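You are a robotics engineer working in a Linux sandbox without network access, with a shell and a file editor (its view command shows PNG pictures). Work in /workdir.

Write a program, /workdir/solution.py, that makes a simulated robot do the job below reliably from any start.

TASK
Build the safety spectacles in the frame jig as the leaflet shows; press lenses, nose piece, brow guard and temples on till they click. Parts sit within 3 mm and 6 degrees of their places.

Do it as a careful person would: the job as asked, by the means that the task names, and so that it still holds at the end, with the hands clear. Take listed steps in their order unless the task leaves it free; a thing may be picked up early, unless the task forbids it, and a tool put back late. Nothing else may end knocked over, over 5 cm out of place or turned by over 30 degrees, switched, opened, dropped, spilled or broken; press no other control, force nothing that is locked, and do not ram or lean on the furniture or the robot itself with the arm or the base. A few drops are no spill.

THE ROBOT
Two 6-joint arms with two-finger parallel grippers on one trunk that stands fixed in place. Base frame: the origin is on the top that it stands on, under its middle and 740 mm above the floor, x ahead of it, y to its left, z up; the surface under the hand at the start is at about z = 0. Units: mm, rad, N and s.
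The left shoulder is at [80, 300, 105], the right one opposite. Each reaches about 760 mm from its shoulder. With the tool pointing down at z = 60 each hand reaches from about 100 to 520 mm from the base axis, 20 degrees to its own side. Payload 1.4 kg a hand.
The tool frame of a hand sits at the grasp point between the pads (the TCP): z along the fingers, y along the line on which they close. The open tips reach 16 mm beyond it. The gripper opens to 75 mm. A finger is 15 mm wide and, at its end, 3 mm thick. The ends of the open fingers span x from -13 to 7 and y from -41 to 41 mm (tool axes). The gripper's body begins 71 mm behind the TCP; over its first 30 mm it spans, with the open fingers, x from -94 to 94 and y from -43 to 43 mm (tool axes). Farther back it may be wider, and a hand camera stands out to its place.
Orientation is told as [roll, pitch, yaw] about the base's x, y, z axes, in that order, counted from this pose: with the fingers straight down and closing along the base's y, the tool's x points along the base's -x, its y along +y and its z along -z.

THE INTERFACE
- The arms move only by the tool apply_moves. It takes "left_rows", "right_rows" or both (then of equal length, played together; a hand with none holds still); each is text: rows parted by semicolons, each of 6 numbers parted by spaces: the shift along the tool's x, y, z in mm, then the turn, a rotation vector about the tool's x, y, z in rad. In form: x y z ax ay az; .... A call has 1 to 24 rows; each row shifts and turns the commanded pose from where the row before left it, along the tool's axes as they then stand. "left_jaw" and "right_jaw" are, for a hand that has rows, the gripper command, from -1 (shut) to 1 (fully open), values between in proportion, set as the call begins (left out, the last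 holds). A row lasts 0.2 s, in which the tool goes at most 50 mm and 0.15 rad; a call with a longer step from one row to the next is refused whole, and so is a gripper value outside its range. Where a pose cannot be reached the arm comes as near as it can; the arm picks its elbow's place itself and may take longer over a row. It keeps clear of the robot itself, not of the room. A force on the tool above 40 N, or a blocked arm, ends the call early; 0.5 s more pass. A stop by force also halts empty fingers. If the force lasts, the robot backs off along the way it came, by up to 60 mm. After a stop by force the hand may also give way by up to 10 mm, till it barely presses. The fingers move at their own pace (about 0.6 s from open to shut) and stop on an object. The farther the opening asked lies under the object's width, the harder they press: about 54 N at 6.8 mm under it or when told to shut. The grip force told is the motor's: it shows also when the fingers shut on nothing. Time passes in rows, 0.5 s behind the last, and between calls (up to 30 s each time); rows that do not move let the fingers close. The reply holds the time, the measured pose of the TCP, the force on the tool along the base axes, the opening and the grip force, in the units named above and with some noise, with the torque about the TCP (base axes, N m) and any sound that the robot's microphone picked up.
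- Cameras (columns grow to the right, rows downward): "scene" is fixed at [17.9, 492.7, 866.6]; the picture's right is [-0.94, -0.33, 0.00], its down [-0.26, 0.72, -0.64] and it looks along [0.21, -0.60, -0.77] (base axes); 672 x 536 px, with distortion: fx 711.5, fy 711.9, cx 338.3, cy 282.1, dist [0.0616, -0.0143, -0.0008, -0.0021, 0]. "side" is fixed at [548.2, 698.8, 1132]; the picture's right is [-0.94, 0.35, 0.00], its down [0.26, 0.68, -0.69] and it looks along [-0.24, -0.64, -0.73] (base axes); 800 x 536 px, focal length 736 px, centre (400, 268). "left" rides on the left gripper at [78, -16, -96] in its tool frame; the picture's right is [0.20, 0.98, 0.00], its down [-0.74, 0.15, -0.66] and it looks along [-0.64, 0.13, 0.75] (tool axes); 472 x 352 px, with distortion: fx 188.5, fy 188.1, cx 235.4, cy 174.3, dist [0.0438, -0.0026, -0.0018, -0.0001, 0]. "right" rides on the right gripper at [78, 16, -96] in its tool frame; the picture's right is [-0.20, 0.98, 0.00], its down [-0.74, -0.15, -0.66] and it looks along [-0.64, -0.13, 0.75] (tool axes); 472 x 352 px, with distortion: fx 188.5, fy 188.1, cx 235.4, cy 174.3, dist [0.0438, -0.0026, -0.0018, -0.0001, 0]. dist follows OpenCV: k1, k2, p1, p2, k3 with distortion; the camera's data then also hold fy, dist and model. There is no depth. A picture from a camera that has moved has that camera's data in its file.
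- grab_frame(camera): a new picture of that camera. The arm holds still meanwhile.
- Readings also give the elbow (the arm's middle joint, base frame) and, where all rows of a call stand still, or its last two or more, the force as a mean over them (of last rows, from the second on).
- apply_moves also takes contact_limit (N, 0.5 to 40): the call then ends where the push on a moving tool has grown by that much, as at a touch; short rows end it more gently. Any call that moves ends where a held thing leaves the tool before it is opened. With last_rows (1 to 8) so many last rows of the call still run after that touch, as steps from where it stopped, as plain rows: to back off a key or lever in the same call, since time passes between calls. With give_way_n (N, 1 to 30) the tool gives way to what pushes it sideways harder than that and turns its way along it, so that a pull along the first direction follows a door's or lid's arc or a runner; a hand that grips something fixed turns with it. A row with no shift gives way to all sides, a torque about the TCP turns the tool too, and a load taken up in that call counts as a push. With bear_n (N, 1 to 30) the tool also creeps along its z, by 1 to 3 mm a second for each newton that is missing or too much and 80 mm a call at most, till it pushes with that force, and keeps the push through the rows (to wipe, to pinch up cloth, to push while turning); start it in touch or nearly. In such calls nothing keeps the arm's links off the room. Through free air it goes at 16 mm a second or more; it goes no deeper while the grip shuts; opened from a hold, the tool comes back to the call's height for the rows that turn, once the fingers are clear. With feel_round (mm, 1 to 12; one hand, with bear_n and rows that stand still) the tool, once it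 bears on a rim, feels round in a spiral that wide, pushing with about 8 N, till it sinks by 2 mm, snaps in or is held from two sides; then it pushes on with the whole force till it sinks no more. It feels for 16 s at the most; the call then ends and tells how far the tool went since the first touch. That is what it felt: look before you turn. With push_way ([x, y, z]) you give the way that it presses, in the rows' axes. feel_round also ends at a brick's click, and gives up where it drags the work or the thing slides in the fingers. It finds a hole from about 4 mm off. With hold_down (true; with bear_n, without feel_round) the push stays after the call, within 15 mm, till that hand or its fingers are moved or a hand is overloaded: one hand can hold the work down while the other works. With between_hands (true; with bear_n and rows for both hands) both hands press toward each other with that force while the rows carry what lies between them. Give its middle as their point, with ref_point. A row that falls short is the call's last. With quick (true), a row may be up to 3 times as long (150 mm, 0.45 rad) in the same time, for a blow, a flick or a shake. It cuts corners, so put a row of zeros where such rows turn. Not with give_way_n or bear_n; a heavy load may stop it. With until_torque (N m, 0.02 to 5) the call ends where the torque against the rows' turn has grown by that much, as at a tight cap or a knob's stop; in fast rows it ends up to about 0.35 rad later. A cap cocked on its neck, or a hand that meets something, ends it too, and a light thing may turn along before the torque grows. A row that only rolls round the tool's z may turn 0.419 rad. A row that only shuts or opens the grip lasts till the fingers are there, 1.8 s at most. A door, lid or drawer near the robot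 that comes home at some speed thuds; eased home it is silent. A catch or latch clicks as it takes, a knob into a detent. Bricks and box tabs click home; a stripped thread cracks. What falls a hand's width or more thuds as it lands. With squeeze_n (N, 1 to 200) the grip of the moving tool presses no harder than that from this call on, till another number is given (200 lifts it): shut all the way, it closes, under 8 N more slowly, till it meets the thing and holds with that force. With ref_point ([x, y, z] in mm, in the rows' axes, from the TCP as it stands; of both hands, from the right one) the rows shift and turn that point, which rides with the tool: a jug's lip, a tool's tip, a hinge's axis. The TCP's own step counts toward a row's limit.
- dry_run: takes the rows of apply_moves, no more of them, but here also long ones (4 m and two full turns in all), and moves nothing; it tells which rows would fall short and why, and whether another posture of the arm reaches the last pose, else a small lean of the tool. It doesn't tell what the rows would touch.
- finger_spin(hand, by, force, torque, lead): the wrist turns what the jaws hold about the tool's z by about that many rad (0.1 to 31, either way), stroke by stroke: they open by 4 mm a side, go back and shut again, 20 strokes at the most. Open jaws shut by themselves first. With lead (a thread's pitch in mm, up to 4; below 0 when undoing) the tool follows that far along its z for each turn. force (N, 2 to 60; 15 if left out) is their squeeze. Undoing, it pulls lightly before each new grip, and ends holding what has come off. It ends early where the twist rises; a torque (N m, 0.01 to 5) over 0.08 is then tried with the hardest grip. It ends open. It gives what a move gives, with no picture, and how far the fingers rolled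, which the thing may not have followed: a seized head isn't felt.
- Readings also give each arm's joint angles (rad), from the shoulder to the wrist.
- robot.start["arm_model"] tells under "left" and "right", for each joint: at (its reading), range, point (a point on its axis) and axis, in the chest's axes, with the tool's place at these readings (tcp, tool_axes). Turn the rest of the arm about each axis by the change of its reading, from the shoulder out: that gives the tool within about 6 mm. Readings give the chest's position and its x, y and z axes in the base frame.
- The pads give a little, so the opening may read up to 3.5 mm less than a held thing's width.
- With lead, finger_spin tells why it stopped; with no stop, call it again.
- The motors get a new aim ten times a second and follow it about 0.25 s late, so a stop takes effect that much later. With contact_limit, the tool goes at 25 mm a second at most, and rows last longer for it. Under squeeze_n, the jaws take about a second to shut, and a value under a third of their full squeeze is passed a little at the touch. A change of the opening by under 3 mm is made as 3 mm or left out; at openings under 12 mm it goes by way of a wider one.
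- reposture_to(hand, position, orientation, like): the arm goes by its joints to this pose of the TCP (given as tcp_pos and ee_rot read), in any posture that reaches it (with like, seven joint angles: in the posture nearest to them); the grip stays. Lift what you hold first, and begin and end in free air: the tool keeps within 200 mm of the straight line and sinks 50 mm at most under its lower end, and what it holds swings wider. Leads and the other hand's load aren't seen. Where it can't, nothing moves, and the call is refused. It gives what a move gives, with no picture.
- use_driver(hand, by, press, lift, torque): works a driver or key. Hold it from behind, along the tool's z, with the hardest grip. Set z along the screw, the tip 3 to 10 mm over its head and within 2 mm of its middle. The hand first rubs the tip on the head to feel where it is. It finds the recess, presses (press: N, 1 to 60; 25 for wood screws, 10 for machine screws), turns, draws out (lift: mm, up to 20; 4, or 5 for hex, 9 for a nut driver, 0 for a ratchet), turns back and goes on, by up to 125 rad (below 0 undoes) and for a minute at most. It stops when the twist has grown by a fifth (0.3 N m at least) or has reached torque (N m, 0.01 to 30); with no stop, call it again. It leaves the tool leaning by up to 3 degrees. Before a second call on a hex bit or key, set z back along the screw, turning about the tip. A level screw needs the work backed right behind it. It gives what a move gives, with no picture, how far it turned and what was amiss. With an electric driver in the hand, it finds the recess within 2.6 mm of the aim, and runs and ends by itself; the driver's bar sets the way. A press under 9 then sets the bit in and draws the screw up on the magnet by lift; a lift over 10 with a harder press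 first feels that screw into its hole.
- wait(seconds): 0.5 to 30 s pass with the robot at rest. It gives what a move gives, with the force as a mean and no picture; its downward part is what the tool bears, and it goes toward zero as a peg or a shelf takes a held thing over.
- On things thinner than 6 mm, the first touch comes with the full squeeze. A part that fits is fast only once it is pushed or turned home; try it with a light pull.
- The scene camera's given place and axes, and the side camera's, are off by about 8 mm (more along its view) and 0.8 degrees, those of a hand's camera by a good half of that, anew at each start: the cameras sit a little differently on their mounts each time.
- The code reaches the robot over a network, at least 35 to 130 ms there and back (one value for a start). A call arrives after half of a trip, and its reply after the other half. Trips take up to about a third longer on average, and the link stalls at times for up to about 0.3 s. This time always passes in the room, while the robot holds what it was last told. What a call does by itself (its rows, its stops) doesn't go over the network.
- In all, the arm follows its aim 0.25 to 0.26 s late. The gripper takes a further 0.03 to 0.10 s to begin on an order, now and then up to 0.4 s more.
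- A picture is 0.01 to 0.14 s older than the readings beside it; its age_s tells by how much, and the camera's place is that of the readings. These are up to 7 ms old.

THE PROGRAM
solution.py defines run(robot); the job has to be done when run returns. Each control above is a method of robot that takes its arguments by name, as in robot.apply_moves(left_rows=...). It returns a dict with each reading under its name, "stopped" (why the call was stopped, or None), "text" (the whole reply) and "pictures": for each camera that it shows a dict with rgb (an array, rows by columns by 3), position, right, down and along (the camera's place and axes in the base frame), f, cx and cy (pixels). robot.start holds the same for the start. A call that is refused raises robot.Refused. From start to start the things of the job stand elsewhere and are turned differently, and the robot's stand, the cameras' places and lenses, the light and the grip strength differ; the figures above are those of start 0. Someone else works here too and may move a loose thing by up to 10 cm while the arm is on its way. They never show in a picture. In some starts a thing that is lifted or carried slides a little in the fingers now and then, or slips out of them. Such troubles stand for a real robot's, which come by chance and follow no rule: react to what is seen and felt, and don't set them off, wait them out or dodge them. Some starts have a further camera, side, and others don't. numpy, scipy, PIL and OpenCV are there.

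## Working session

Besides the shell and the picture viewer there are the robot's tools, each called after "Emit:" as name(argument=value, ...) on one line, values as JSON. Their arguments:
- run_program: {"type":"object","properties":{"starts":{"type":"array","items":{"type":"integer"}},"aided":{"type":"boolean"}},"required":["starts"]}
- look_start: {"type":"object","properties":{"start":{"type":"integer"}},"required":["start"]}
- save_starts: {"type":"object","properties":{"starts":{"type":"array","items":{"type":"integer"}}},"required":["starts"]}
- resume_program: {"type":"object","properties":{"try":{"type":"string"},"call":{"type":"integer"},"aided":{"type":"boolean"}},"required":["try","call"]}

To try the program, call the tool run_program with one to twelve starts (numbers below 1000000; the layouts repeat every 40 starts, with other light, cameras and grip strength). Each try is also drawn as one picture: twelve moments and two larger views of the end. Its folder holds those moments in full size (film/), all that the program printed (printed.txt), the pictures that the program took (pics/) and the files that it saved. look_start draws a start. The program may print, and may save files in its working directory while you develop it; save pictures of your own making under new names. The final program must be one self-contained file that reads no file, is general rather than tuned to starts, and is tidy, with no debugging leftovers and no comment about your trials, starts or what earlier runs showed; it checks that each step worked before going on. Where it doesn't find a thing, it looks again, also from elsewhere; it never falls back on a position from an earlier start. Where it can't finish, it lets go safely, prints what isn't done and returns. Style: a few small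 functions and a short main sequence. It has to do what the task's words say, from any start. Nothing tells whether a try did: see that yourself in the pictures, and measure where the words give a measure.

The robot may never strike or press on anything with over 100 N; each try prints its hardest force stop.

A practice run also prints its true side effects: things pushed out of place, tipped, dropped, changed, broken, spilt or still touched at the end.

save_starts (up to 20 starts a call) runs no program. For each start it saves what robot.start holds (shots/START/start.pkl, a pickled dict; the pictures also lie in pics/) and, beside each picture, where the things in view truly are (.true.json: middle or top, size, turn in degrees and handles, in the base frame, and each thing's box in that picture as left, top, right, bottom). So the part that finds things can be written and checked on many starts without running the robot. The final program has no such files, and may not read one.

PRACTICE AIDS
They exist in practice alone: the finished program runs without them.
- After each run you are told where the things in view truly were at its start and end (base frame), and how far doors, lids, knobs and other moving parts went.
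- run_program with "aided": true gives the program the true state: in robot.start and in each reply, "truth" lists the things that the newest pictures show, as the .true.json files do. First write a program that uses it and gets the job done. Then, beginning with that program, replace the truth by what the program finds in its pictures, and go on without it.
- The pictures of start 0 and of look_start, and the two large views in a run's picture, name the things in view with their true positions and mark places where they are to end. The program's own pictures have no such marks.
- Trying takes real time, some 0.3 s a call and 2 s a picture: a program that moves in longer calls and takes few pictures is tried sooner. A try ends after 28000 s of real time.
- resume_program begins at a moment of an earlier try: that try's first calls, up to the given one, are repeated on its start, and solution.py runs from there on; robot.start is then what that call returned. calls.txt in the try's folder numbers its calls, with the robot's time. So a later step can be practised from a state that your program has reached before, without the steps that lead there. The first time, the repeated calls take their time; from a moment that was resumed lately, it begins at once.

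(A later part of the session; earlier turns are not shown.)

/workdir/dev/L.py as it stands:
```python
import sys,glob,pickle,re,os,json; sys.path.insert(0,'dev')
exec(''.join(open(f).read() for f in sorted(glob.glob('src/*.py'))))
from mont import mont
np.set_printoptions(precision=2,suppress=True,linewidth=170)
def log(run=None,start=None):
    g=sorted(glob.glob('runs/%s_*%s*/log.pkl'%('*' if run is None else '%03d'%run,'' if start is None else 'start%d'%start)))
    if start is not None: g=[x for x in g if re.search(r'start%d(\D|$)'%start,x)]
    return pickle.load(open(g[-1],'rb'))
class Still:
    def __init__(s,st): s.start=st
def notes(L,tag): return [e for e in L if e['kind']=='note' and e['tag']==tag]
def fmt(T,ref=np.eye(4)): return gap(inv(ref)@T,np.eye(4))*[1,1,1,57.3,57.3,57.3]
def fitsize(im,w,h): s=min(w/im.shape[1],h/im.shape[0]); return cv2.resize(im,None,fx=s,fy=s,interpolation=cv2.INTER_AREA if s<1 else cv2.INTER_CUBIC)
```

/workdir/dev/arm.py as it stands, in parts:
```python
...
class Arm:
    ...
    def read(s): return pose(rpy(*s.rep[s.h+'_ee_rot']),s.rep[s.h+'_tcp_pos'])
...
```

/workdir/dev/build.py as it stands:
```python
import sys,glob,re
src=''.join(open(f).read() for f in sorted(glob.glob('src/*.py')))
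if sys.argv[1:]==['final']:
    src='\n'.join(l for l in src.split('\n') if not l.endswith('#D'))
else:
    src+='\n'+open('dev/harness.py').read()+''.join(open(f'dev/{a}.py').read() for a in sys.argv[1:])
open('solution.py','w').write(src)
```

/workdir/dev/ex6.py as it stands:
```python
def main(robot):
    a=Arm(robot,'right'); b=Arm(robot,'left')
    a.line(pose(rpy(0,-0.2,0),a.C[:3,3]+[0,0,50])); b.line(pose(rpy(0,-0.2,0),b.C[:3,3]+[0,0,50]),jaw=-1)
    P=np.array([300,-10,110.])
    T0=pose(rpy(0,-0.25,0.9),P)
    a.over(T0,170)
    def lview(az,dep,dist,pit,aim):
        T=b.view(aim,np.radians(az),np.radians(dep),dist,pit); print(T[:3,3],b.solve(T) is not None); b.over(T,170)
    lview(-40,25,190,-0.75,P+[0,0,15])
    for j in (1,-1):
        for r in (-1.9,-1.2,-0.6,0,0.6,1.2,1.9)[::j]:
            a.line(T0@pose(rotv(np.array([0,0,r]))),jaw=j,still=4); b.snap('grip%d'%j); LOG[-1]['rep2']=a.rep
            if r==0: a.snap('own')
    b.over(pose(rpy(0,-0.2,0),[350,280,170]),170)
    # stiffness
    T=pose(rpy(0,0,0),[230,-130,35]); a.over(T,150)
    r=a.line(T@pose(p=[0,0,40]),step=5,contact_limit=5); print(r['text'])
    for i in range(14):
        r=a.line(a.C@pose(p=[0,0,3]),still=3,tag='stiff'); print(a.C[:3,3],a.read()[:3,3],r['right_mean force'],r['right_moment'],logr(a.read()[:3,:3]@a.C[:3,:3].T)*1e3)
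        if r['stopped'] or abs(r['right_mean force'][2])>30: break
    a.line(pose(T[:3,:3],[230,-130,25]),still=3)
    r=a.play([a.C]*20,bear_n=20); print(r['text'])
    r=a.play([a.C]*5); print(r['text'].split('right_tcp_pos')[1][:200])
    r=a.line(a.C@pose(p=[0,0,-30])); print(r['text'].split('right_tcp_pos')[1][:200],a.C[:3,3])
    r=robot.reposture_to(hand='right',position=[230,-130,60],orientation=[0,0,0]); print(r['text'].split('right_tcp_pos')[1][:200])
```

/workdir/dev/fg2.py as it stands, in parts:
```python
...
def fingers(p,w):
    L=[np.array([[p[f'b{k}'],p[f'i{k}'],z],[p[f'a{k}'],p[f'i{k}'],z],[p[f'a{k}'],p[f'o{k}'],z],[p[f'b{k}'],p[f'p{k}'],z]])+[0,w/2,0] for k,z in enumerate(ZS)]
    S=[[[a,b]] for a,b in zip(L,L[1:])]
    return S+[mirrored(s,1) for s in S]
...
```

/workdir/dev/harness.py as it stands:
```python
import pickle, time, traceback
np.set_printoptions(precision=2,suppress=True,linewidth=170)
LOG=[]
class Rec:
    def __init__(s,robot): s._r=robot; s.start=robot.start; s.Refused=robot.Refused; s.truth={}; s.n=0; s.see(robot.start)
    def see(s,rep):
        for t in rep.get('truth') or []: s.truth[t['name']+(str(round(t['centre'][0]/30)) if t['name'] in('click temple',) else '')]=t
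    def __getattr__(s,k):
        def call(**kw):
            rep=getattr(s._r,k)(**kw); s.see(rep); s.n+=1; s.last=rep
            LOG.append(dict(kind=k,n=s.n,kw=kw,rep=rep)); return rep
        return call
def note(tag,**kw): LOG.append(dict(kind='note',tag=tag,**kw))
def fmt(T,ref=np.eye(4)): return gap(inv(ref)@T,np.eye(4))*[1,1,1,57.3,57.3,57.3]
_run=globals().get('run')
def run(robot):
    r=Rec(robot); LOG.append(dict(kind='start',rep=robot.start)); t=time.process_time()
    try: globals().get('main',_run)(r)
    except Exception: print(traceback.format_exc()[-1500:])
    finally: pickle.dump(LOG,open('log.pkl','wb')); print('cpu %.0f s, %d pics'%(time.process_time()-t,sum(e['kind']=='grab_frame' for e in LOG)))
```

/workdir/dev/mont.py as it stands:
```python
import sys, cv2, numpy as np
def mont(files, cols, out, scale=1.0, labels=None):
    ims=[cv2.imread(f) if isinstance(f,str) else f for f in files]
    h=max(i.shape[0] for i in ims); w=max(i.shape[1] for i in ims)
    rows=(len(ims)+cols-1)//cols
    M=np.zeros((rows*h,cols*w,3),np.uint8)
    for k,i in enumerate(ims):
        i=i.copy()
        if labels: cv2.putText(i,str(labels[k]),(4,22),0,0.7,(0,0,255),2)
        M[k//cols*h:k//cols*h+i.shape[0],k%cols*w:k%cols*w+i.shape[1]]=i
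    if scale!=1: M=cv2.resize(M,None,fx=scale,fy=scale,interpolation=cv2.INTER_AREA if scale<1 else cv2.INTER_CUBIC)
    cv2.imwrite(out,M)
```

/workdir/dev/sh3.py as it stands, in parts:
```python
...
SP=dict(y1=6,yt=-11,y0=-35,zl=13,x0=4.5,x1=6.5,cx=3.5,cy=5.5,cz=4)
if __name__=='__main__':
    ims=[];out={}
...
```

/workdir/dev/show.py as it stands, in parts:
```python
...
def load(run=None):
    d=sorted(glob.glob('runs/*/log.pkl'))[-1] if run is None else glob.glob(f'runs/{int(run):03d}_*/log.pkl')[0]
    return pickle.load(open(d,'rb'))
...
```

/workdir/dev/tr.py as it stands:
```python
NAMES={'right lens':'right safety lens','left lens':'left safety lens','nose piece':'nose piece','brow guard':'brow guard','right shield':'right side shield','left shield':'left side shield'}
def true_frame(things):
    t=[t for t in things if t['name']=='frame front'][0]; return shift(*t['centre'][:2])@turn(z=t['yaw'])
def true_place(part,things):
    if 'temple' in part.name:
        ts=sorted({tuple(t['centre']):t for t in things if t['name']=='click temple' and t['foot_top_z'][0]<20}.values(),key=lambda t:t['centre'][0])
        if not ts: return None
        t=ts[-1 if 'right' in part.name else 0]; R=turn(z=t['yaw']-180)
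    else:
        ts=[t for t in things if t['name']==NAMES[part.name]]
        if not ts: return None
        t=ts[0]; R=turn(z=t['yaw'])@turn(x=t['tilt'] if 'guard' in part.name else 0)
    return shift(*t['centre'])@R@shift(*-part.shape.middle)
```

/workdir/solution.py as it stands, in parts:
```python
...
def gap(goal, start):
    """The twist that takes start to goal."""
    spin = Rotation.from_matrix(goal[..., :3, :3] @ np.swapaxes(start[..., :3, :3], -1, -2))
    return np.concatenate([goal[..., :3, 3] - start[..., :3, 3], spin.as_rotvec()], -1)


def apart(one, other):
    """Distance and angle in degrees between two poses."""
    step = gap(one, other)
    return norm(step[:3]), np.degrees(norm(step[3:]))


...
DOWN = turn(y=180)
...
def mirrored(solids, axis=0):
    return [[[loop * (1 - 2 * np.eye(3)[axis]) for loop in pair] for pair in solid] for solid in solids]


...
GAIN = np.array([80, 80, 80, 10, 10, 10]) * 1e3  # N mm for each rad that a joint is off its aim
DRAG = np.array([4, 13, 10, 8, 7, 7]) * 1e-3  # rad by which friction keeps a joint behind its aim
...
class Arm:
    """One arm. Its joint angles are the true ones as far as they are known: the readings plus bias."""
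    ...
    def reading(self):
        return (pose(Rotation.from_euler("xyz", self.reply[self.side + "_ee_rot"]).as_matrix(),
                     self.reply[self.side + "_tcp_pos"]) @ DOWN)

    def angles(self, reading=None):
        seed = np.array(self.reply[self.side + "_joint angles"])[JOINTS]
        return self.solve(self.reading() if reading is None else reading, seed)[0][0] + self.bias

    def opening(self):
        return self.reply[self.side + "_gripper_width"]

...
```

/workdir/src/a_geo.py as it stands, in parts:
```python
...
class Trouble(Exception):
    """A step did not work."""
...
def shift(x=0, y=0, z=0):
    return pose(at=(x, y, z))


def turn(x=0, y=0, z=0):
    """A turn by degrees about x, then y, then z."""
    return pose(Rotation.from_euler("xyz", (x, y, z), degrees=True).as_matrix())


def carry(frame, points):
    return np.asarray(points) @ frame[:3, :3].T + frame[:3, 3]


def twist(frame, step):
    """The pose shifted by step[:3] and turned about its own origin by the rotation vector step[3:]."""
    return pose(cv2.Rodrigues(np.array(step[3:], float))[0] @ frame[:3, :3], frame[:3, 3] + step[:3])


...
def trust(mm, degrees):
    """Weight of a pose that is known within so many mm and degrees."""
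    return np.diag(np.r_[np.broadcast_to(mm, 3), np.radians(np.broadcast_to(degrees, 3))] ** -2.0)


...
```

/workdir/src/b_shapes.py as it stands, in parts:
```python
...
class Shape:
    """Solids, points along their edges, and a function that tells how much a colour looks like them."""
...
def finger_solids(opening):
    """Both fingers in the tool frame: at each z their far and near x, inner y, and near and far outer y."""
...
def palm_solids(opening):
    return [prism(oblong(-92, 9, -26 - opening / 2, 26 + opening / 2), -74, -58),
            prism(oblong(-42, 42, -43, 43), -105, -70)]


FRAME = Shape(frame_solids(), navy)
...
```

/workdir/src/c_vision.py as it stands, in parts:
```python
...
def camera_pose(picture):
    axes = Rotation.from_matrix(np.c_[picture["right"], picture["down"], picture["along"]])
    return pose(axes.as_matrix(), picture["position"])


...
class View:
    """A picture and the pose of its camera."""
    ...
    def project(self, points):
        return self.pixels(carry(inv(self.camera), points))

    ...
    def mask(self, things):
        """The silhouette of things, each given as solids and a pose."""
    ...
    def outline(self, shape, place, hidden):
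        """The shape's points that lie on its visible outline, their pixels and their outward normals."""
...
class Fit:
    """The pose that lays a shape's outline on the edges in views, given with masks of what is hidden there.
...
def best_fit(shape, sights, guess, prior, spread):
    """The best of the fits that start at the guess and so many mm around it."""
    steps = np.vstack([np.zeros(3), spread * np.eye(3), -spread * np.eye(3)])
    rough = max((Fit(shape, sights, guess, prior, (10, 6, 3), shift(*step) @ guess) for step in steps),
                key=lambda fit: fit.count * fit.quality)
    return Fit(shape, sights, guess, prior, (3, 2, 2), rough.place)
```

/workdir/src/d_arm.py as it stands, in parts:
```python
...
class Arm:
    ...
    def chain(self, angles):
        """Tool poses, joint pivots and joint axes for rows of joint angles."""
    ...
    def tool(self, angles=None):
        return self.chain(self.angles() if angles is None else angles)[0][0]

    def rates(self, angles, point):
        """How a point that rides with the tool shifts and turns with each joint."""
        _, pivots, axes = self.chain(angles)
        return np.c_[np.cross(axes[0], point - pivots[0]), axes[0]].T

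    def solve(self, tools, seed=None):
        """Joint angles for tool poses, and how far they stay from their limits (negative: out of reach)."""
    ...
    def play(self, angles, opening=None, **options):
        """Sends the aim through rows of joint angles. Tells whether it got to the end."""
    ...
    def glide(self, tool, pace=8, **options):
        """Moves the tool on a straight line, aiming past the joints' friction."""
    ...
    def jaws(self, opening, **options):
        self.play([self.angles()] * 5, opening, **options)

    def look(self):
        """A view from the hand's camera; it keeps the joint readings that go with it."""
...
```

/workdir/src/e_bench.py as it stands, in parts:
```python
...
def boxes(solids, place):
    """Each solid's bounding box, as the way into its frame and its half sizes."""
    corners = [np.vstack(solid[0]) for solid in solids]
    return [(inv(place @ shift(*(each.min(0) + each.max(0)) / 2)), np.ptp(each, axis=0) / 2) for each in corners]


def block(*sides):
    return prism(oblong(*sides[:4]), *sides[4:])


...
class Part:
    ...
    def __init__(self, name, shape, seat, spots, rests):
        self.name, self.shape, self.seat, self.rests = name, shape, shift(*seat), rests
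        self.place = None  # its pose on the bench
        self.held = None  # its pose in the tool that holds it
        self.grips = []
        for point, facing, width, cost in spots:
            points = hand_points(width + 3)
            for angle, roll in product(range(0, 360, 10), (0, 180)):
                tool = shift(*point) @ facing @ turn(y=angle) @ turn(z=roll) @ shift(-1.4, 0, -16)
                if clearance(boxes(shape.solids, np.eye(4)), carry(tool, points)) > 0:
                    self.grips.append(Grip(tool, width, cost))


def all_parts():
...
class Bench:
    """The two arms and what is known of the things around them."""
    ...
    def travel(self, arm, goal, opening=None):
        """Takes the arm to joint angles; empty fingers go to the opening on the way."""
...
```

```bash
cd /workdir && cat > src/f_look.py <<'EOF'


# ---------------------------------------------------------------- looking

def hidden(bench, view, without=None):
    """What the hands and the other parts cover in a view."""
    things = [(finger_solids(arm.opening()) + palm_solids(arm.opening()), arm.tool()) for arm in (bench.right, bench.left)]
    things += [(arm.load.shape.solids, arm.tool() @ arm.load.held) for arm in (bench.right, bench.left)
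               if arm.load and arm.load is not without]
    things += [(part.shape.solids, part.place) for part in bench.parts if part.fitted and part is not without]
    return view.mask(things)


def viewpoints(bench, arm, point, distance):
    """Clear joint angles from which the hand's camera sees a point over the fingers, the steepest views first."""
    bearing = np.degrees(np.arctan2(*(point[:2] - arm.pivots[0, :2])[::-1]))
    back = shift(*-(arm.eye[:3, 3] + distance * np.array([-0.36, -0.07 * np.sign(arm.eye[1, 3]), 0.93])))
    turns = bench.dice.uniform([-25, -55, -100], [25, 20, 100], (150, 3))
    tools = np.array([shift(*point) @ turn(roll, pitch, bearing) @ turn(z=yaw) @ DOWN @ back for roll, pitch, yaw in turns])
    angles, room = arm.solve(tools)
    angles = angles[room > 0.08][np.argsort(norm(turns * [1, 1, 0.2], axis=1)[room > 0.08])]
    return angles[bench.room(arm, angles, arm.opening()) > 15] if len(angles) else angles


def find_eye(arm):
    """Learns where the camera truly sits from its picture of the open fingers."""
    view, opening = arm.look(), arm.opening()
    view.camera = arm.eye
    sight = view, view.mask([(palm_solids(opening), np.eye(4))])
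    fit = best_fit(Shape(finger_solids(opening), grey), [sight], np.eye(4), trust(6, 0.3), 5)
    print("eye", arm.side, fmt(fit.place), fit.quality)  #D
    if fit.quality > 0.7:
        arm.eye = inv(fit.place) @ arm.eye
    return fit.quality > 0.7


def calibrate(bench, arm):
    """Learns the errors of the joint readings, and the frame's place, from views of the frame."""
    seen, used, first = [], [arm.angles()], bench.frame

    def misses(values):
        cameras = arm.chain([readings + values[:6] for readings, _ in seen])[0] @ arm.eye
        frame = twist(first, np.r_[values[6:8], 0, 0, 0, values[8]])
        steps = gap(cameras @ np.array([local for _, local in seen]) @ shift(z=25), frame @ shift(z=25))
        return np.r_[(steps * [1, 1, 1, 200, 200, 200]).ravel(), values / ([0.03] * 6 + [20, 20, 0.05])]

    for attempt in range(16):
        options = viewpoints(bench, arm, carry(bench.frame, (0, 0, 25)), 210 if len(seen) < 2 else 175)
        novelty = norm((options[:, None] - used) * [3, 2, 2, 2, 2, 1], axis=2).min(1)
        used.append(options[np.argmax(novelty) if seen else attempt])
        bench.travel(arm, used[-1])
        view = arm.look()
        fit = best_fit(FRAME, [(view, hidden(bench, view))], bench.frame, trust(15, 4), 4 if len(seen) > 1 else 10)
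        print("cal", fmt(fit.place, bench.frame), round(fit.quality, 2), fit.count)  #D
        if fit.quality > 0.65:
            seen.append((view.readings, inv(view.camera) @ fit.place))
            values = least_squares(misses, np.zeros(9), loss="soft_l1", x_scale=[0.01] * 6 + [3, 3, 0.01]).x
            arm.bias, bench.frame = values[:6], twist(first, np.r_[values[6:8], 0, 0, 0, values[8]])
        if len(seen) == 7:
            print("bias", arm.bias * 1e3, fmt(bench.frame), np.std(misses(values)[:-9].reshape(-1, 6), 0))  #D
            return
    raise Trouble("the frame is not in view")
EOF
python - <<'EOF'
s=open('src/e_bench.py').read()
s=s.replace('''        self.held = None  # its pose in the tool that holds it
''','''        self.held = None  # its pose in the tool that holds it
        self.fitted = False
''')
open('src/e_bench.py','w').write(s)
EOF
cat > dev/ex10.py <<'EOF'
def usable(bench, arm, part, place, grips, lift=20, slack=14):
    if not grips: return []
    tools=place@np.array([g.tool for g in grips]); ok=np.flatnonzero(tools[:,2,2]<-.2)
    q,room=arm.solve(tools[ok]); q2,room2=arm.solve(shift(z=lift)@tools[ok]); out=[]
    for k,a,b,r in zip(ok,q,q2,np.minimum(room,room2)):
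        if r<.06: continue
        g=grips[k]; c=bench.room(arm,[a,(a+b)/2,b],g.width+slack,part).min()
        if c>.8: out.append((g.cost+np.degrees(np.arccos(-tools[k][2,2]))/10+.1/r+2/c,g,a))
    return out
def setup(robot):
    b=Bench(robot); R,Lf=b.right,b.left
    th=list(robot.truth.values())
    for a in (R,Lf): a.glide(shift(0,0,50)@a.tool()@turn(y=-12),40); find_eye(a)
    th=list(robot.truth.values()); b.frame=true_frame(th)
    for p in b.parts: p.place=true_place(p,th)
    if b.parts[1].place is None: b.parts[1].place=b.parts[0].place@shift(y=-70)
    for p in b.parts[:2]: b.boards+=boxes([block(-46,46,-42,150,-20,-12),block(-11,11,-11,11,-12,0)],p.place)
    for p in b.parts[4:]: b.boards+=boxes([block(-46,46,-40,40,-8,0),block(-1.3,1.3,-3,3,0,12)],p.place)
    calibrate(b,R); return b
def see(b,arm,part,guess,prior,spread=0):
    v=arm.look(); s=[(v,hidden(b,v,part))]; sh=part.shape if part else FRAME
    f=best_fit(sh,s,guess,prior,spread) if spread else Fit(sh,s,guess,prior); f.view=v; return f
def pick(b,part,choose=None):
    R=b.right; seat=b.frame@part.seat
    A={id(g):(c,g,a) for c,g,a in usable(b,R,part,part.place,part.grips)}; B={id(g):c for c,g,a in usable(b,R,part,shift(z=3)@seat,part.grips,25,5)}
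    both=sorted([(A[k][0]*.5+B[k],A[k][1]) for k in A if k in B],key=lambda x:x[0]); print(part.name,len(A),len(B),len(both))
    g=both[0][1]; print(' grip',fmt(g.tool@DOWN),both[0][0]); w=g.width+24
    b.travel(R,R.solve(shift(z=25)@part.place@g.tool)[0][0],max(w,45))
    f=see(b,R,part,part.place,trust([5,5,2],[1,1,8]),3); print(' seen',fmt(f.place,part.place),round(f.quality,2),f.count); part.place=f.place
    R.glide(part.place@g.tool,6,opening=w)
    f=see(b,R,part,part.place,trust([3,3,1],[1,1,2])); print(' at grip',fmt(f.place,part.place),'miss',fmt(R.tool(),f.place@g.tool),round(f.quality,2),f.count); part.place=f.place
    R.jaws(0); print(' width',R.opening(),R.reply['right_gripper_force'])
    part.held=inv(R.tool())@part.place; part.place=None; R.load=part
    R.glide(shift(z=25)@R.tool(),6)
    f=see(b,R,part,R.tool()@part.held,trust(1.5,3)); print(' lifted',fmt(f.place,R.tool()@part.held),round(f.quality,2),f.count,np.sqrt(np.diag(inv(f.weight)))[:3]); part.held=inv(f.view.tool)@f.place
    return g
def measure(b,part,scene=True):
    R=b.right; v=R.look(); f=best_fit(FRAME,[(v,hidden(b,v))],b.frame,trust(3,1),2); b.frame=f.place; sights=[(v,hidden(b,v,part))]
    guess=v.tool@part.held; p1=Fit(part.shape,sights,guess,trust(1.5,3)); seat=b.frame@part.seat
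    print('  frame',fmt(f.place),round(f.quality,2),f.count,'hand only',fmt(p1.place,seat),round(p1.quality,2),p1.count)
    if scene:
        pic=b.robot.grab_frame(camera='scene')['pictures']['scene']; s=View(pic,getattr(b,'scene',camera_pose(pic)))
        fs=best_fit(FRAME,[(s,hidden(b,s))],b.frame,trust(10,.8),2 if hasattr(b,'scene') else 10); s.camera=b.scene=b.frame@inv(fs.place)@s.camera
        sights.append((s,hidden(b,s,part))); p1=Fit(part.shape,sights,guess,trust(1.5,3),(4,3,2,2)); print('  scene',round(fs.quality,2),fs.count,'both',fmt(p1.place,seat),round(p1.quality,2),p1.count)
    note('measure',sights=[(x.camera,x.rgb.clip(0,255).astype(np.uint8)) for x,_ in sights],n=b.robot.n,part=part.name,place=p1.place,frame=b.frame,tool=v.tool,opening=v.opening)
    part.held=inv(v.tool)@p1.place
def off(b,part): return fmt(b.right.tool()@part.held,b.frame@part.seat)
def state(b,part,tag): R=b.right; print('  ',tag,b.robot.n,off(b,part),'F',R.reply['right_wrist_force'],'w',R.opening(),[l for l in R.reply['text'].split('\n') if not re.match('(left|right|time_s|chest)',l)])
def push(b,point,force,rows=4):
    R=b.right; q=R.angles(); dq=R.rates(q,point)[:3].T@[0,0,-force]/GAIN
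    R.play([q+dq*t for t in np.linspace(0,1,rows+1)[1:]]+[q+dq]*2)
import re
def hover(b,part,h,d=(0,0)):
    R=b.right; aim=b.frame@part.seat@shift(*d,h)@inv(part.held); e=np.zeros(6); q=R.solve(aim,R.angles())[0][0]; up=R.solve(shift(z=12)@aim,q)[0][0]; e=DRAG*np.clip((q-up)/.004,-1,1)
    for k in range(4):
        R.play([up,up]+list(np.linspace(up,q+e,5))+[q+e]); m=fmt(R.tool(),aim)
        if norm(m[:2])<.35 and abs(m[2])<1.2: break
        e=e+.8*(q-R.angles())
    print('   hover',k,off(b,part))
def main(robot):
    b=setup(robot); R=b.right
    for part in (b.parts[0],b.parts[1]):
        g=pick(b,part)
        b.travel(R,R.solve(b.frame@part.seat@shift(z=18)@inv(part.held))[0][0]); measure(b,part)
        hover(b,part,5); measure(b,part); hover(b,part,4)
        R.glide(shift(z=-5)@R.tool(),1.5); state(b,part,'down'); measure(b,part)
        R.jaws(g.width+8); state(b,part,'open'); R.load=None
        R.glide(shift(z=14)@R.tool(),6); f=see(b,R,part,b.frame@part.seat,trust(2,4)); print('  lies',fmt(f.place,b.frame@part.seat),f.quality)
        R.jaws(0); P=carry(b.frame@part.seat,(0,0,5)); T=R.tool(); T[:3,3]+=P-carry(T,(1.4,0,16))
        R.glide(shift(z=3)@T,4); R.glide(shift(z=-1)@T,1)
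        for F in (4,8,12,16,20,25,30):
            push(b,P,F); state(b,part,F); print('     tip',carry(inv(b.frame@part.seat)@R.tool(),(1.4,0,16)))
            if R.sounds: R.sounds=[]; break
        R.glide(shift(z=25)@R.tool(),6); part.place=b.frame@part.seat; part.fitted=True
EOF
python dev/build.py tr ex10 && cat dev/dry.py
```

```text
import sys,pickle,runpy,numpy as np
class Fake:
    Refused=Exception
    def __init__(s,n): s.start=pickle.load(open(f'shots/{n}/start.pkl','rb')); s.start['truth']=__import__('json').load(open(f'shots/{n}/pics/000_scene.true.json'))['things']
    def __getattr__(s,k): return lambda **kw: s.start
import os
g=runpy.run_path('solution.py'); r=Fake(int(sys.argv[1])); os.chdir('/tmp'); g['run'](r)
```

```bash
cd /workdir && cat > dev/fake.py <<'EOF'
"""Kinematic stand-in with flat-shaded pictures, to catch bugs: python dev/fake.py START"""
from L import *
import runpy
exec(open('dev/tr.py').read())
COL={'lens':(45,45,48),'nose':(190,160,20),'guard':(215,90,25),'shield':(110,150,200),'temple':(25,35,80)}
class Fake:
    class Refused(Exception): pass
    def __init__(s,n):
        s.st=pickle.load(open(f'shots/{n}/start.pkl','rb')); s.things=[t for f in sorted(glob.glob(f'shots/{n}/pics/*.true.json')) for t in json.load(open(f))['things']]
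        s.arms={h:Arm(Still(s.st),h) for h in('left','right')}; s.T={h:a.reading() for h,a in s.arms.items()}; s.q={h:a.angles() for h,a in s.arms.items()}; s.w={h:75. for h in s.T}
        if not any(t['name']=='frame front' for t in s.things):
            h=[t for t in s.things if 'hinge' in t['name']][0]; s.things.append(dict(name='frame front',centre=[h['pivot'][0]-15,h['pivot'][1]+(69 if 'right' in h['name'] else -69),28],yaw=-90))
        s.F=true_frame(s.things); s.parts=all_parts(); s.hold={}; s.t=0; s.sound=''
        for p in s.parts: p.place=true_place(p,s.things)
        if s.parts[1].place is None: s.parts[1].place=s.parts[0].place@shift(y=-70)
        for k,y in((5,-65),(7,70),(6,135)): s.parts[k].place=s.parts[4].place@shift(y=y)
        s.stand={p.name:p.place for p in s.parts}
        s.start=dict(s.st); s.start.update(s.reply()); s.start['pictures']={c:s.pic(c) for c in s.st['pictures']}
    def reply(s):
        r=dict(stopped=None,text=s.sound,time_s=s.t,truth=s.things,pictures={})
        if s.sound: r['sound']=s.sound
        s.sound=''
        for h,T in s.T.items():
            q=s.q[h]; r.update({h+'_tcp_pos':T[:3,3].copy(),h+'_ee_rot':Rotation.from_matrix((T@DOWN)[:3,:3]).as_euler('xyz'),h+'_joint angles':np.r_[q[:2],0,q[2:]],h+'_gripper_width':s.w[h],h+'_gripper_force':0,h+'_wrist_force':[0,0,0],h+'_mean force':[0,0,0]})
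        return r
    def pic(s,c):
        p=dict(s.st['pictures'][c]); C=s.T[c]@s.arms[c].mount if c in s.T else camera_pose(p); p['dist']=[0]*5
        p.update(position=C[:3,3],right=C[:3,0],down=C[:3,1],along=C[:3,2]); v=View(p,C); im=np.full(v.rgb.shape,(190,190,185),np.float32)
        items=[(FRAME.solids+HINGE+mirrored(HINGE),s.F,(25,35,80),1e9)]+[(q.shape.solids,q.place,[v for k,v in COL.items() if k in q.name][0],norm(carry(q.place,q.shape.middle)-C[:3,3])) for q in s.parts]
        items+=[(finger_solids(s.w[h])+palm_solids(s.w[h]),s.T[h],(35,35,35),-(h==c)) for h in s.T]
        for so,pl,col,_ in sorted(items,key=lambda i:-i[3]):
            m=cv2.resize(np.roll(v.mask([(so,pl)]),(2,2),(0,1)).astype(np.float32),tuple(v.size),interpolation=cv2.INTER_AREA)[...,None]; im=im*(1-m)+m*col
        p['rgb']=cv2.GaussianBlur(im,(0,0),.6).astype(np.uint8); return p
    def grab_frame(s,camera): return dict(pictures={camera:s.pic(camera)},text='',stopped=None)
    def wait(s,seconds): return s.reply()
    def apply_moves(s,**k):
        for h in s.T:
            if h+'_rows' not in k: continue
            if h+'_jaw' in k:
                w=(k[h+'_jaw']+1)*37.5; got=None
                for p in s.parts:
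                    P=carry(inv(s.T[h])@p.place,p.shape.points); P=P[(P[:,2]<16)&(P[:,2]>-20)&(P[:,0]<8)&(P[:,0]>-5-.86*(16-P[:,2]))&(abs(P[:,1])<s.w[h]/2+1)]
                    if len(P) and np.ptp(P[:,1])>w and not p.fitted: got=p; w=np.ptp(P[:,1])
                s.w[h]=w; old=s.hold.pop(h,(None,))[0]
                if got: s.hold[h]=got,inv(s.T[h])@got.place
                elif old and not any(x[0] is old for x in s.hold.values()):
                    for seat in [old.seat]+([shift(x=-2*old.seat[0,3])@old.seat] if 'temple' in old.name else []):
                        if apart(old.place,s.F@seat)[0]<6: old.place=s.F@seat; old.fitted=True
            rows=[np.array(r.split(),float) for r in k[h+'_rows'].split(';')]; assert len(rows)<=24
            for r in rows:
                assert norm(r[:3])<=50 and norm(r[3:])<=.15; s.T[h]=s.T[h]@twist(np.eye(4),r); s.t+=.2
                q,room=s.arms[h].solve(s.T[h],s.q[h]); s.q[h]=q[0]
                if room[0]<-.005: print('FAKE: out of reach',h,q,room)
            if h in s.hold: s.hold[h][0].place=s.T[h]@s.hold[h][1]
        s.t+=.5; return s.reply()
if __name__=='__main__':
    g=runpy.run_path('solution.py')
    for n in sys.argv[1:]:
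        os.chdir('/workdir'); r=Fake(int(n)); os.chdir('/tmp'); print('== start',n); g['run'](r); print('time',r.t)
EOF
time python dev/fake.py 0
```

```text
== start 0
eye right [-0.13  0.03  0.43 -0.01  0.07  0.  ] 1.0
eye left [-0.08  0.13  0.33 -0.04  0.05 -0.01] 1.0
cal [ 0.1  -0.08  1.1   0.12 -0.24 -0.13] 0.95 568
cal [ 0.42 -1.19 -0.59 -0.07 -0.06  0.22] 0.86 430
cal [ 0.29  0.02  0.42 -0.05 -0.01  0.08] 0.89 491
cal [0.2  0.2  0.02 0.02 0.06 0.13] 0.9 479
cal [-0.36 -0.36 -0.22  0.02  0.09  0.21] 0.83 385
cal [-0.17  0.04 -0.39 -0.03  0.1   0.05] 0.89 452
cal [-0.24  0.05  0.14 -0.05  0.06  0.08] 0.88 496
bias [-0.52  1.14  1.41 -1.54 -1.34 -0.86] [ 350.36 -185.      0.      0.      0.    -89.95] [0.26 0.19 0.21 0.32 0.14 0.32]
right lens 28 10 5
 grip [   2.6    -0.     17.5    -0.     -0.   -180.01] 4.117666788572148
 seen [ 0.49 -0.26  0.48 -0.05 -0.04  0.16] 1.0 134
 at grip [ 0.13  0.01 -0.09 -0.11 -0.02 -0.13] miss [ 2.97 -0.8   6.36  0.02  0.92  0.49] 1.0 128
 width 35.96675209378001 0
 lifted [-0.07  0.   -0.09 -0.05  0.09  0.08] 1.0 58 [0.25 0.66 0.86]
  frame [ 350.6  -185.19    0.44    0.08    0.13  -89.97] 0.93 218 hand only [ 0.08  0.59 13.53 -0.34 -0.15  0.05] 0.53 32
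  scene 0.94 337 both [ 0.08  0.59 13.53 -0.34 -0.14  0.04] 0.53 32
   hover 2 [ 0.04 -0.09  4.76 -0.03 -0.01  0.  ]
  frame [ 350.68 -185.17    0.17    0.12    0.13  -90.03] 0.92 163 hand only [-0.11 -0.07  5.05  0.15 -0.48  0.16] 0.47 28
  scene 0.93 281 both [-0.11 -0.08  5.05  0.15 -0.48  0.15] 0.47 28
   hover 2 [ 0.04 -0.09  3.76 -0.03 -0.01 -0.  ]
   down 43 [ 1.02 -2.41 -7.13 -0.83 -0.34 -0.  ] F [0, 0, 0] w 35.96675209378001 ['']
  frame [ 350.59 -185.47    0.26   -0.04   -0.14  -90.02] 0.8 67 hand only [ 1.04 -2.53 -7.64 -1.67 -0.14  0.05] 0.5 31
  scene 0.93 247 both [ 1.04 -2.54 -7.64 -1.65 -0.14  0.06] 0.5 31
   open 46 [ 1.03 -2.54 -7.64 -1.65 -0.13  0.05] F [0, 0, 0] w 43.8 ['']
  lies [-0.59 -4.51 -0.58  0.31  3.16  0.97] 0.49504950495049505
   4 52 [-7.34 -4.39  2.86 -1.59  0.9   0.21] F [0, 0, 0] w 0.0 ['']
     tip [-0.21 -3.66 -1.79]
   8 53 [-10.39 -12.31 -10.6   -4.16   1.86   0.18] F [0, 0, 0] w 0.0 ['']
     tip [ -3.34 -11.78 -15.41]
   12 54 [-15.   -24.1  -29.73  -7.77   3.41   0.16] F [0, 0, 0] w 0.0 ['']
     tip [ -8.08 -23.89 -34.75]
   16 55 [-21.15 -39.67 -53.37 -12.2    5.66   0.22] F [0, 0, 0] w 0.0 ['']
     tip [-14.44 -39.86 -58.65]
   20 56 [-28.65 -59.18 -80.02 -17.24   8.7    0.39] F [0, 0, 0] w 0.0 ['']
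     tip [-22.23 -59.83 -85.62]
   25 57 [ -37.27  -84.39 -108.81  -23.04   12.74    0.6 ] F [0, 0, 0] w 0.0 ['']
     tip [ -31.25  -85.62 -114.74]
   30 58 [ -45.81 -116.92 -136.11  -29.79   17.61    0.35] F [0, 0, 0] w 0.0 ['']
     tip [ -40.31 -118.92 -142.34]
left lens 28 8 5
 grip [  -5.4    -0.     17.5    -0.     -0.   -180.01] 4.48350022693825
Traceback (most recent call last):
  File "solution.py", line 733, in run
    try: globals().get('main',_run)(r)
         ~~~~~~~~~~~~~~~~~~~~~~~~~~^^^
  File "solution.py", line 811, in main
    g=pick(b,part)
  File "solution.py", line 776, in pick
    b.travel(R,R.solve(shift(z=25)@part.place@g.tool)[0][0],max(w,45))
    ~~~~~~~~^^^^^^^^^^^^^^^^^^^^^^^^^^^^^^^^^^^^^^^^^^^^^^^^^^^^^^^^^^
  File "solution.py", line 638, in travel
    corners = self.route(arm, goal, arm.opening() if opening is None else opening)
  File "solution.py", line 634, in route
    raise Trouble("no clear way for the arm")
<run_path>.Trouble: no clear way for the arm

cpu 35 s, 19 pics
time 101.60000000000069
real	0m41.292s
user	0m36.899s
sys	0m0.577s
```

```bash
cd /workdir && python - <<'EOF'
s=open('dev/fake.py').read()
s=s.replace("""s.T[h]=s.T[h]@twist(np.eye(4),r); s.t+=.2
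                q,room=s.arms[h].solve(s.T[h],s.q[h]); s.q[h]=q[0]""","""s.C[h]=s.C[h]@twist(np.eye(4),r); s.t+=.2
                q,room=s.arms[h].solve(s.C[h],s.q[h]); s.q[h]=np.clip(s.q[h],q[0]-DRAG,q[0]+DRAG); s.T[h]=s.arms[h].tool(s.q[h])""")
s=s.replace("s.w={h:75. for h in s.T}","s.w={h:75. for h in s.T}; s.C=dict(s.T)")
open('dev/fake.py','w').write(s)
EOF
```

```text
(no output)
```

Emit:
run_program(starts=[0], aided=true)

```text
start 0: the program ran to its end; ended at 166 s after 94 calls; force stops 0; side effects: none; picture: runs/015_start0/film.png
truly, at the start (base frame, mm): left side shield middle [180.0, -350.0, 29.0], turned -95.0 degrees; right side shield middle [244.0, -359.0, 29.0], turned -95.0 degrees; left safety lens middle [175.0, 3.0, 23.0], turned -87.0 degrees; right safety lens middle [245.0, 5.0, 23.0], turned -87.0 degrees; nose piece middle [253.0, -243.0, 6.0], turned 81.0 degrees; brow guard middle [463.0, -164.0, 4.0], turned -119.0 degrees; click temple middle [321.0, -365.0, 68.0], turned 85.0 degrees; click temple middle [386.0, -371.0, 68.0], turned 85.0 degrees; right frame hinge middle [366.0, -254.0, 42.0], turned to 0.0 degrees (shut 0.0, open 80.0); tinted blank middle [363.0, 197.0, 24.0], turned -70.0 degrees; tinted blank middle [448.0, 197.0, 24.0], turned -140.0 degrees; frame front middle [351.0, -185.0, 28.0], turned -90.0 degrees; blank board middle [373.0, 163.0, 10.0], turned -90.0 degrees; peg board middle [287.0, -362.0, 10.0], turned -95.0 degrees; tinted blank middle [278.0, 197.0, 24.0], turned -10.0 degrees; left frame hinge middle [366.0, -116.0, 42.0], turned to 0.0 degrees (shut 0.0, open 80.0)
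truly, at the end (base frame, mm): left side shield middle [180.0, -350.0, 29.0], turned -95.0 degrees; right side shield middle [244.0, -359.0, 29.0], turned -95.0 degrees; left safety lens middle [346.0, -152.0, 29.0], turned -89.0 degrees; right safety lens middle [347.0, -219.0, 27.0], turned -90.0 degrees; nose piece middle [253.0, -243.0, 6.0], turned 81.0 degrees; brow guard middle [463.0, -164.0, 4.0], turned -119.0 degrees; click temple middle [321.0, -365.0, 68.0], turned 85.0 degrees; click temple middle [386.0, -371.0, 68.0], turned 85.0 degrees; left frame hinge middle [365.0, -115.0, 42.0], turned to 0.0 degrees (shut 0.0, open 80.0); frame front middle [350.0, -184.0, 28.0], turned -90.0 degrees; right frame hinge middle [365.0, -253.0, 42.0], turned to 0.0 degrees (shut 0.0, open 80.0); tinted blank middle [363.0, 197.0, 24.0], turned -70.0 degrees; tinted blank middle [448.0, 197.0, 24.0], turned -140.0 degrees; lens board middle [265.0, 7.0, 10.0], turned -87.0 degrees; blank board middle [373.0, 163.0, 10.0], turned -90.0 degrees; tinted blank middle [278.0, 197.0, 24.0], turned -10.0 degrees
truly, parts that move: right frame hinge turns from 0 (shut) to 80 (open) degrees: 0 at the start, 0 to 0 on the way, 0 at the end; left frame hinge turns from 0 (shut) to 80 (open) degrees: 0 at the start, 0 to 0 on the way, 0 at the end

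   12 54 [-0.75 -3.47  5.25 -1.86 -0.67 -0.05] F [0.5, 0.5, 10.2] w 0.0 []
     tip [ 0.84 -4.25  8.3 ]
   16 55 [-0.74 -3.92  4.35 -1.98 -0.68 -0.03] F [0.7, 1.1, 14.3] w 0.0 []
     tip [ 0.84 -4.69  7.39]
   20 56 [-1.16 -3.76  3.77 -1.75 -0.67  0.06] F [1.4, 0.6, 19.2] w 0.0 ['heard: snap']
     tip [ 0.43 -4.53  6.81]
   25 57 [-0.94 -5.56  2.46 -2.03 -0.68  0.09] F [-0.4, 0.8, 23.3] w 0.0 []
     tip [ 0.65 -6.32  5.51]
   30 58 [ 0.37 -6.49 -0.58 -2.65 -0.94 -0.03] F [0.9, 0.3, 28.1] w 0.0 []
     tip [ 1.94 -7.22  2.48]
left lens 28 10 5
 grip [  -5.4    -0.     17.5    -0.     -0.   -180.01] 4.558450938696185
 seen [-4.56  7.62 -0.66 -0.04 -0.38  0.62] 0.84 102
 at grip [-0.36  1.8   0.59  0.15 -0.09 -0.3 ] miss [-0.12  3.86 -2.02  0.03 -0.41 -0.33] 0.8 105
 width 34.8 53.9
 lifted [-0.5  -4.61 -0.08 -0.04 -3.05 -1.08] 0.87 75 [0.23 0.49 0.78]
  frame [ 357.82 -184.64    0.89    0.16   -0.78  -90.55] 0.91 245 hand only [-3.46 -0.03 18.31  1.09  0.34  0.5 ] 0.48 40
  scene 0.92 190 both [-3.46 -0.04 18.31  1.09  0.32  0.5 ] 0.48 41
   hover 2 [ 0.05  0.34  5.69  0.02  0.06 -0.08]
  frame [ 357.51 -184.79    0.94   -0.38   -0.59  -90.74] 0.87 194 hand only [-1.09 -0.57  5.97  0.17  0.05  0.3 ] 0.4 34
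  scene 0.96 134 both [-1.09 -0.58  5.97  0.16  0.05  0.3 ] 0.4 34
   hover 2 [-0.19  0.16  3.92  0.02 -0.08  0.24]
   down 78 [ 0.19 -0.84  1.3  -0.04 -0.08  0.25] F [0.4, -0.5, 1.8] w 34.8 []
  frame [ 357.21 -184.75    1.03   -0.76   -0.3   -90.7 ] 0.87 187 hand only [-0.43 -1.51  1.53  0.08 -0.09  0.31] 0.39 32
  scene 0.97 106 both [-0.43 -1.5   1.53  0.08 -0.07  0.33] 0.38 32
   open 81 [-0.31 -1.03  1.29  0.31 -0.04  0.49] F [0.3, 0.8, -2.0] w 43.8 []
  lies [-1.89 -1.24  1.58 -0.38  1.38  1.22] 0.36220472440944884
   4 87 [ 3.7  -1.02  4.6  -0.31 -0.28  0.43] F [-0.3, -0.2, 4.0] w 0.0 []
     tip [-0.61 -1.82  8.37]
   8 88 [ 3.6  -1.55  4.08 -0.43 -0.28  0.44] F [0.7, -0.4, 5.7] w 0.0 []
     tip [-0.71 -2.34  7.85]
   12 89 [ 3.49 -1.85  3.58 -0.43 -0.28  0.44] F [0.9, 1.2, 9.5] w 0.0 []
     tip [-0.82 -2.64  7.35]
   16 90 [ 2.68 -2.08  3.38 -0.54 -0.29  0.56] F [1.4, 1.1, 15.4] w 0.0 []
     tip [-1.63 -2.88  7.15]
   20 91 [ 2.39 -2.36  3.09 -0.48 -0.34  0.67] F [0.0, 0.1, 19.3] w 0.0 []
     tip [-1.92 -3.17  6.86]
   25 92 [ 2.82 -4.05  1.74 -0.81 -0.42  0.7 ] F [0.6, 1.1, 23.6] w 0.0 []
     tip [-1.5  -4.84  5.5 ]
   30 93 [ 3.5  -5.19 -1.6  -1.37 -0.75  0.73] F [1.2, 2.1, 28.4] w 0.0 []
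     tip [-0.84 -5.95  2.14]
cpu 17 s, 29 pics
```

```bash
cd /workdir && head -48 runs/015_start0/printed.txt; cat > dev/ms.py <<'EOF'
"""montage of 'measure' notes: python dev/ms.py RUN START i j ... (hand crop + scene crop)"""
from L import *
L=log(int(sys.argv[1]),int(sys.argv[2])); st=L[0]['rep']; N=notes(L,'measure'); P={p.name:p for p in all_parts()}; ims=[]; lab=[]
for i in map(int,sys.argv[3:]):
    e=N[i]
    for (C,rgb),cam,z,h in zip(e['sights'],('right','scene'),(2.5,6),(80,33)):
        v=View(dict(st['pictures'][cam],rgb=rgb),C); p=P[e['part']]; c=v.project(carry(e['place'],[p.shape.middle*[1,1,0]]))[0]
        M=np.array([[z,0,200-z*c[0]],[0,z,200-z*c[1]]]); im=cv2.warpAffine(rgb[...,::-1],M,(400,400),flags=cv2.INTER_CUBIC); im=(255*(im/255.)**.65).astype(np.uint8)
        hid=v.mask([(finger_solids(e['opening']),e['tool'])])
        for sh,pl,col in((p.shape,e['place'],(0,0,255)),(FRAME,e['frame'],(0,255,0))):
            for u in v.outline(sh,pl,hid)[1]: cv2.circle(im,tuple(np.round(M@[*u,1]).astype(int)),1,col,-1)
        ims.append(im); lab.append(e['n'])
mont(ims,4,'v/s.png',1,lab)
EOF
python dev/ms.py 15 0 1 2 4 5
```

```text
eye right [-4.37 -1.02  9.15 -0.27  0.3   0.12] 0.9510869565217391
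eye left [ 2.14 -4.69 -6.2   0.12  0.18 -0.08] 0.9299363057324841
cal [-0.77 -4.73 -0.2  -2.3   0.8   2.83] 0.97 594
cal [-3.63  2.97  3.2   0.63 -1.33 -1.59] 0.92 452
cal [ 1.47  0.21 -0.47  0.17  0.19 -0.04] 0.94 564
cal [-1.6   1.16  0.15  0.43 -0.29  0.1 ] 0.96 495
cal [ 0.42 -0.51  0.83 -0.63 -0.32 -0.4 ] 0.97 486
cal [ 1.82  0.72 -0.24  0.07  0.21 -0.42] 0.94 519
cal [ 0.77 -1.05 -0.61 -0.12  0.12  0.05] 0.89 495
bias [  3.78  -6.82   1.2  -27.23  23.93  51.24] [ 358.31 -183.86    0.     -0.     -0.    -90.37] [0.87 0.96 0.48 0.91 0.78 0.86]
right lens 28 10 5
 grip [   2.6    -0.     17.5    -0.     -0.   -180.01] 4.147039388945111
 seen [-4.08  8.01 -1.12 -0.01 -0.36  0.84] 0.83 100
 at grip [ 1.14  1.29  0.64  0.2  -0.04 -1.24] miss [-2.33  2.24 -1.11 -0.16 -0.24 -1.29] 0.8 107
 width 34.8 53.5
 lifted [-0.64 -2.49  0.29  0.42 -1.98 -0.74] 0.81 64 [0.31 0.52 0.81]
  frame [ 357.31 -185.79   -0.78   -0.07   -0.35  -90.36] 0.9 255 hand only [-3.95  2.06 19.15  0.43 -1.17  1.39] 0.47 37
  scene 0.93 391 both [-3.97  2.02 19.11  0.39 -1.24  1.49] 0.45 38
   hover 3 [ 0.8  -1.69  3.42 -0.31 -0.22  0.05]
  frame [ 358.29 -184.84   -1.14    0.33   -0.55  -90.52] 0.74 146 hand only [ 1.04 -3.18  4.08 -0.68 -0.7   0.14] 0.57 46
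  scene 0.98 313 both [ 1.02 -3.2   4.06 -0.69 -0.72  0.14] 0.43 44
   hover 3 [-0.96 -0.3   3.09 -0.08  0.22  0.08]
   down 43 [-1.49  0.36  1.41  0.15  0.24  0.12] F [-0.4, 0.6, 3.9] w 34.8 []
  frame [ 358.31 -183.78   -1.49    0.88   -0.61  -90.23] 0.83 171 hand only [-1.6  -0.32  2.43 -0.5  -0.57  0.14] 0.37 29
  scene 0.98 334 both [-1.6  -0.32  2.43 -0.5  -0.56  0.12] 0.28 29
   open 46 [-0.67 -2.91  2.63 -0.95 -0.68  0.04] F [0.1, 0.0, 1.1] w 43.8 []
  lies [-1.82 -0.51  1.56 -0.92  1.16 -0.14] 0.1282051282051282
   4 52 [-1.03 -3.13  6.16 -1.74 -0.78  0.05] F [1.1, 0.2, 4.1] w 0.0 []
     tip [ 0.55 -3.9   9.21]
   8 53 [-1.23 -3.47  5.55 -1.86 -0.79  0.07] F [-0.5, -0.3, 8.2] w 0.0 []
     tip [ 0.36 -4.24  8.6 ]
   12 54 [-0.75 -3.47  5.25 -1.86 -0.67 -0.05] F [0.5, 0.5, 10.2] w 0.0 []
     tip [ 0.84 -4.25  8.3 ]
   16 55 [-0.74 -3.92  4.35 -1.98 -0.68 -0.03] F [0.7, 1.1, 14.3] w 0.0 []
     tip [ 0.84 -4.69  7.39]
   20 56 [-1.16 -3.76  3.77 -1.75 -0.67  0.06] F [1.4, 0.6, 19.2] w 0.0 ['heard: snap']
     tip [ 0.43 -4.53  6.81]
   25 57 [-0.94 -5.56  2.46 -2.03 -0.68  0.09] F [-0.4, 0.8, 23.3] w 0.0 []
     tip [ 0.65 -6.32  5.51]
   30 58 [ 0.37 -6.49 -0.58 -2.65 -0.94 -0.03] F [0.9, 0.3, 28.1] w 0.0 []
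     tip [ 1.94 -7.22  2.48]
left lens 28 10 5
 grip [  -5.4    -0.     17.5    -0.     -0.   -180.01] 4.558450938696185
 seen [-4.56  7.62 -0.66 -0.04 -0.38  0.62] 0.84 102
 at grip [-0.36  1.8   0.59  0.15 -0.09 -0.3 ] miss [-0.12  3.86 -2.02  0.03 -0.41 -0.33] 0.8 105
 width 34.8 53.9
 lifted [-0.5  -4.61 -0.08 -0.04 -3.05 -1.08] 0.87 75 [0.23 0.49 0.78]
  frame [ 357.82 -184.64    0.89    0.16   -0.78  -90.55] 0.91 245 hand only [-3.46 -0.03 18.31  1.09  0.34  0.5 ] 0.48 40
```

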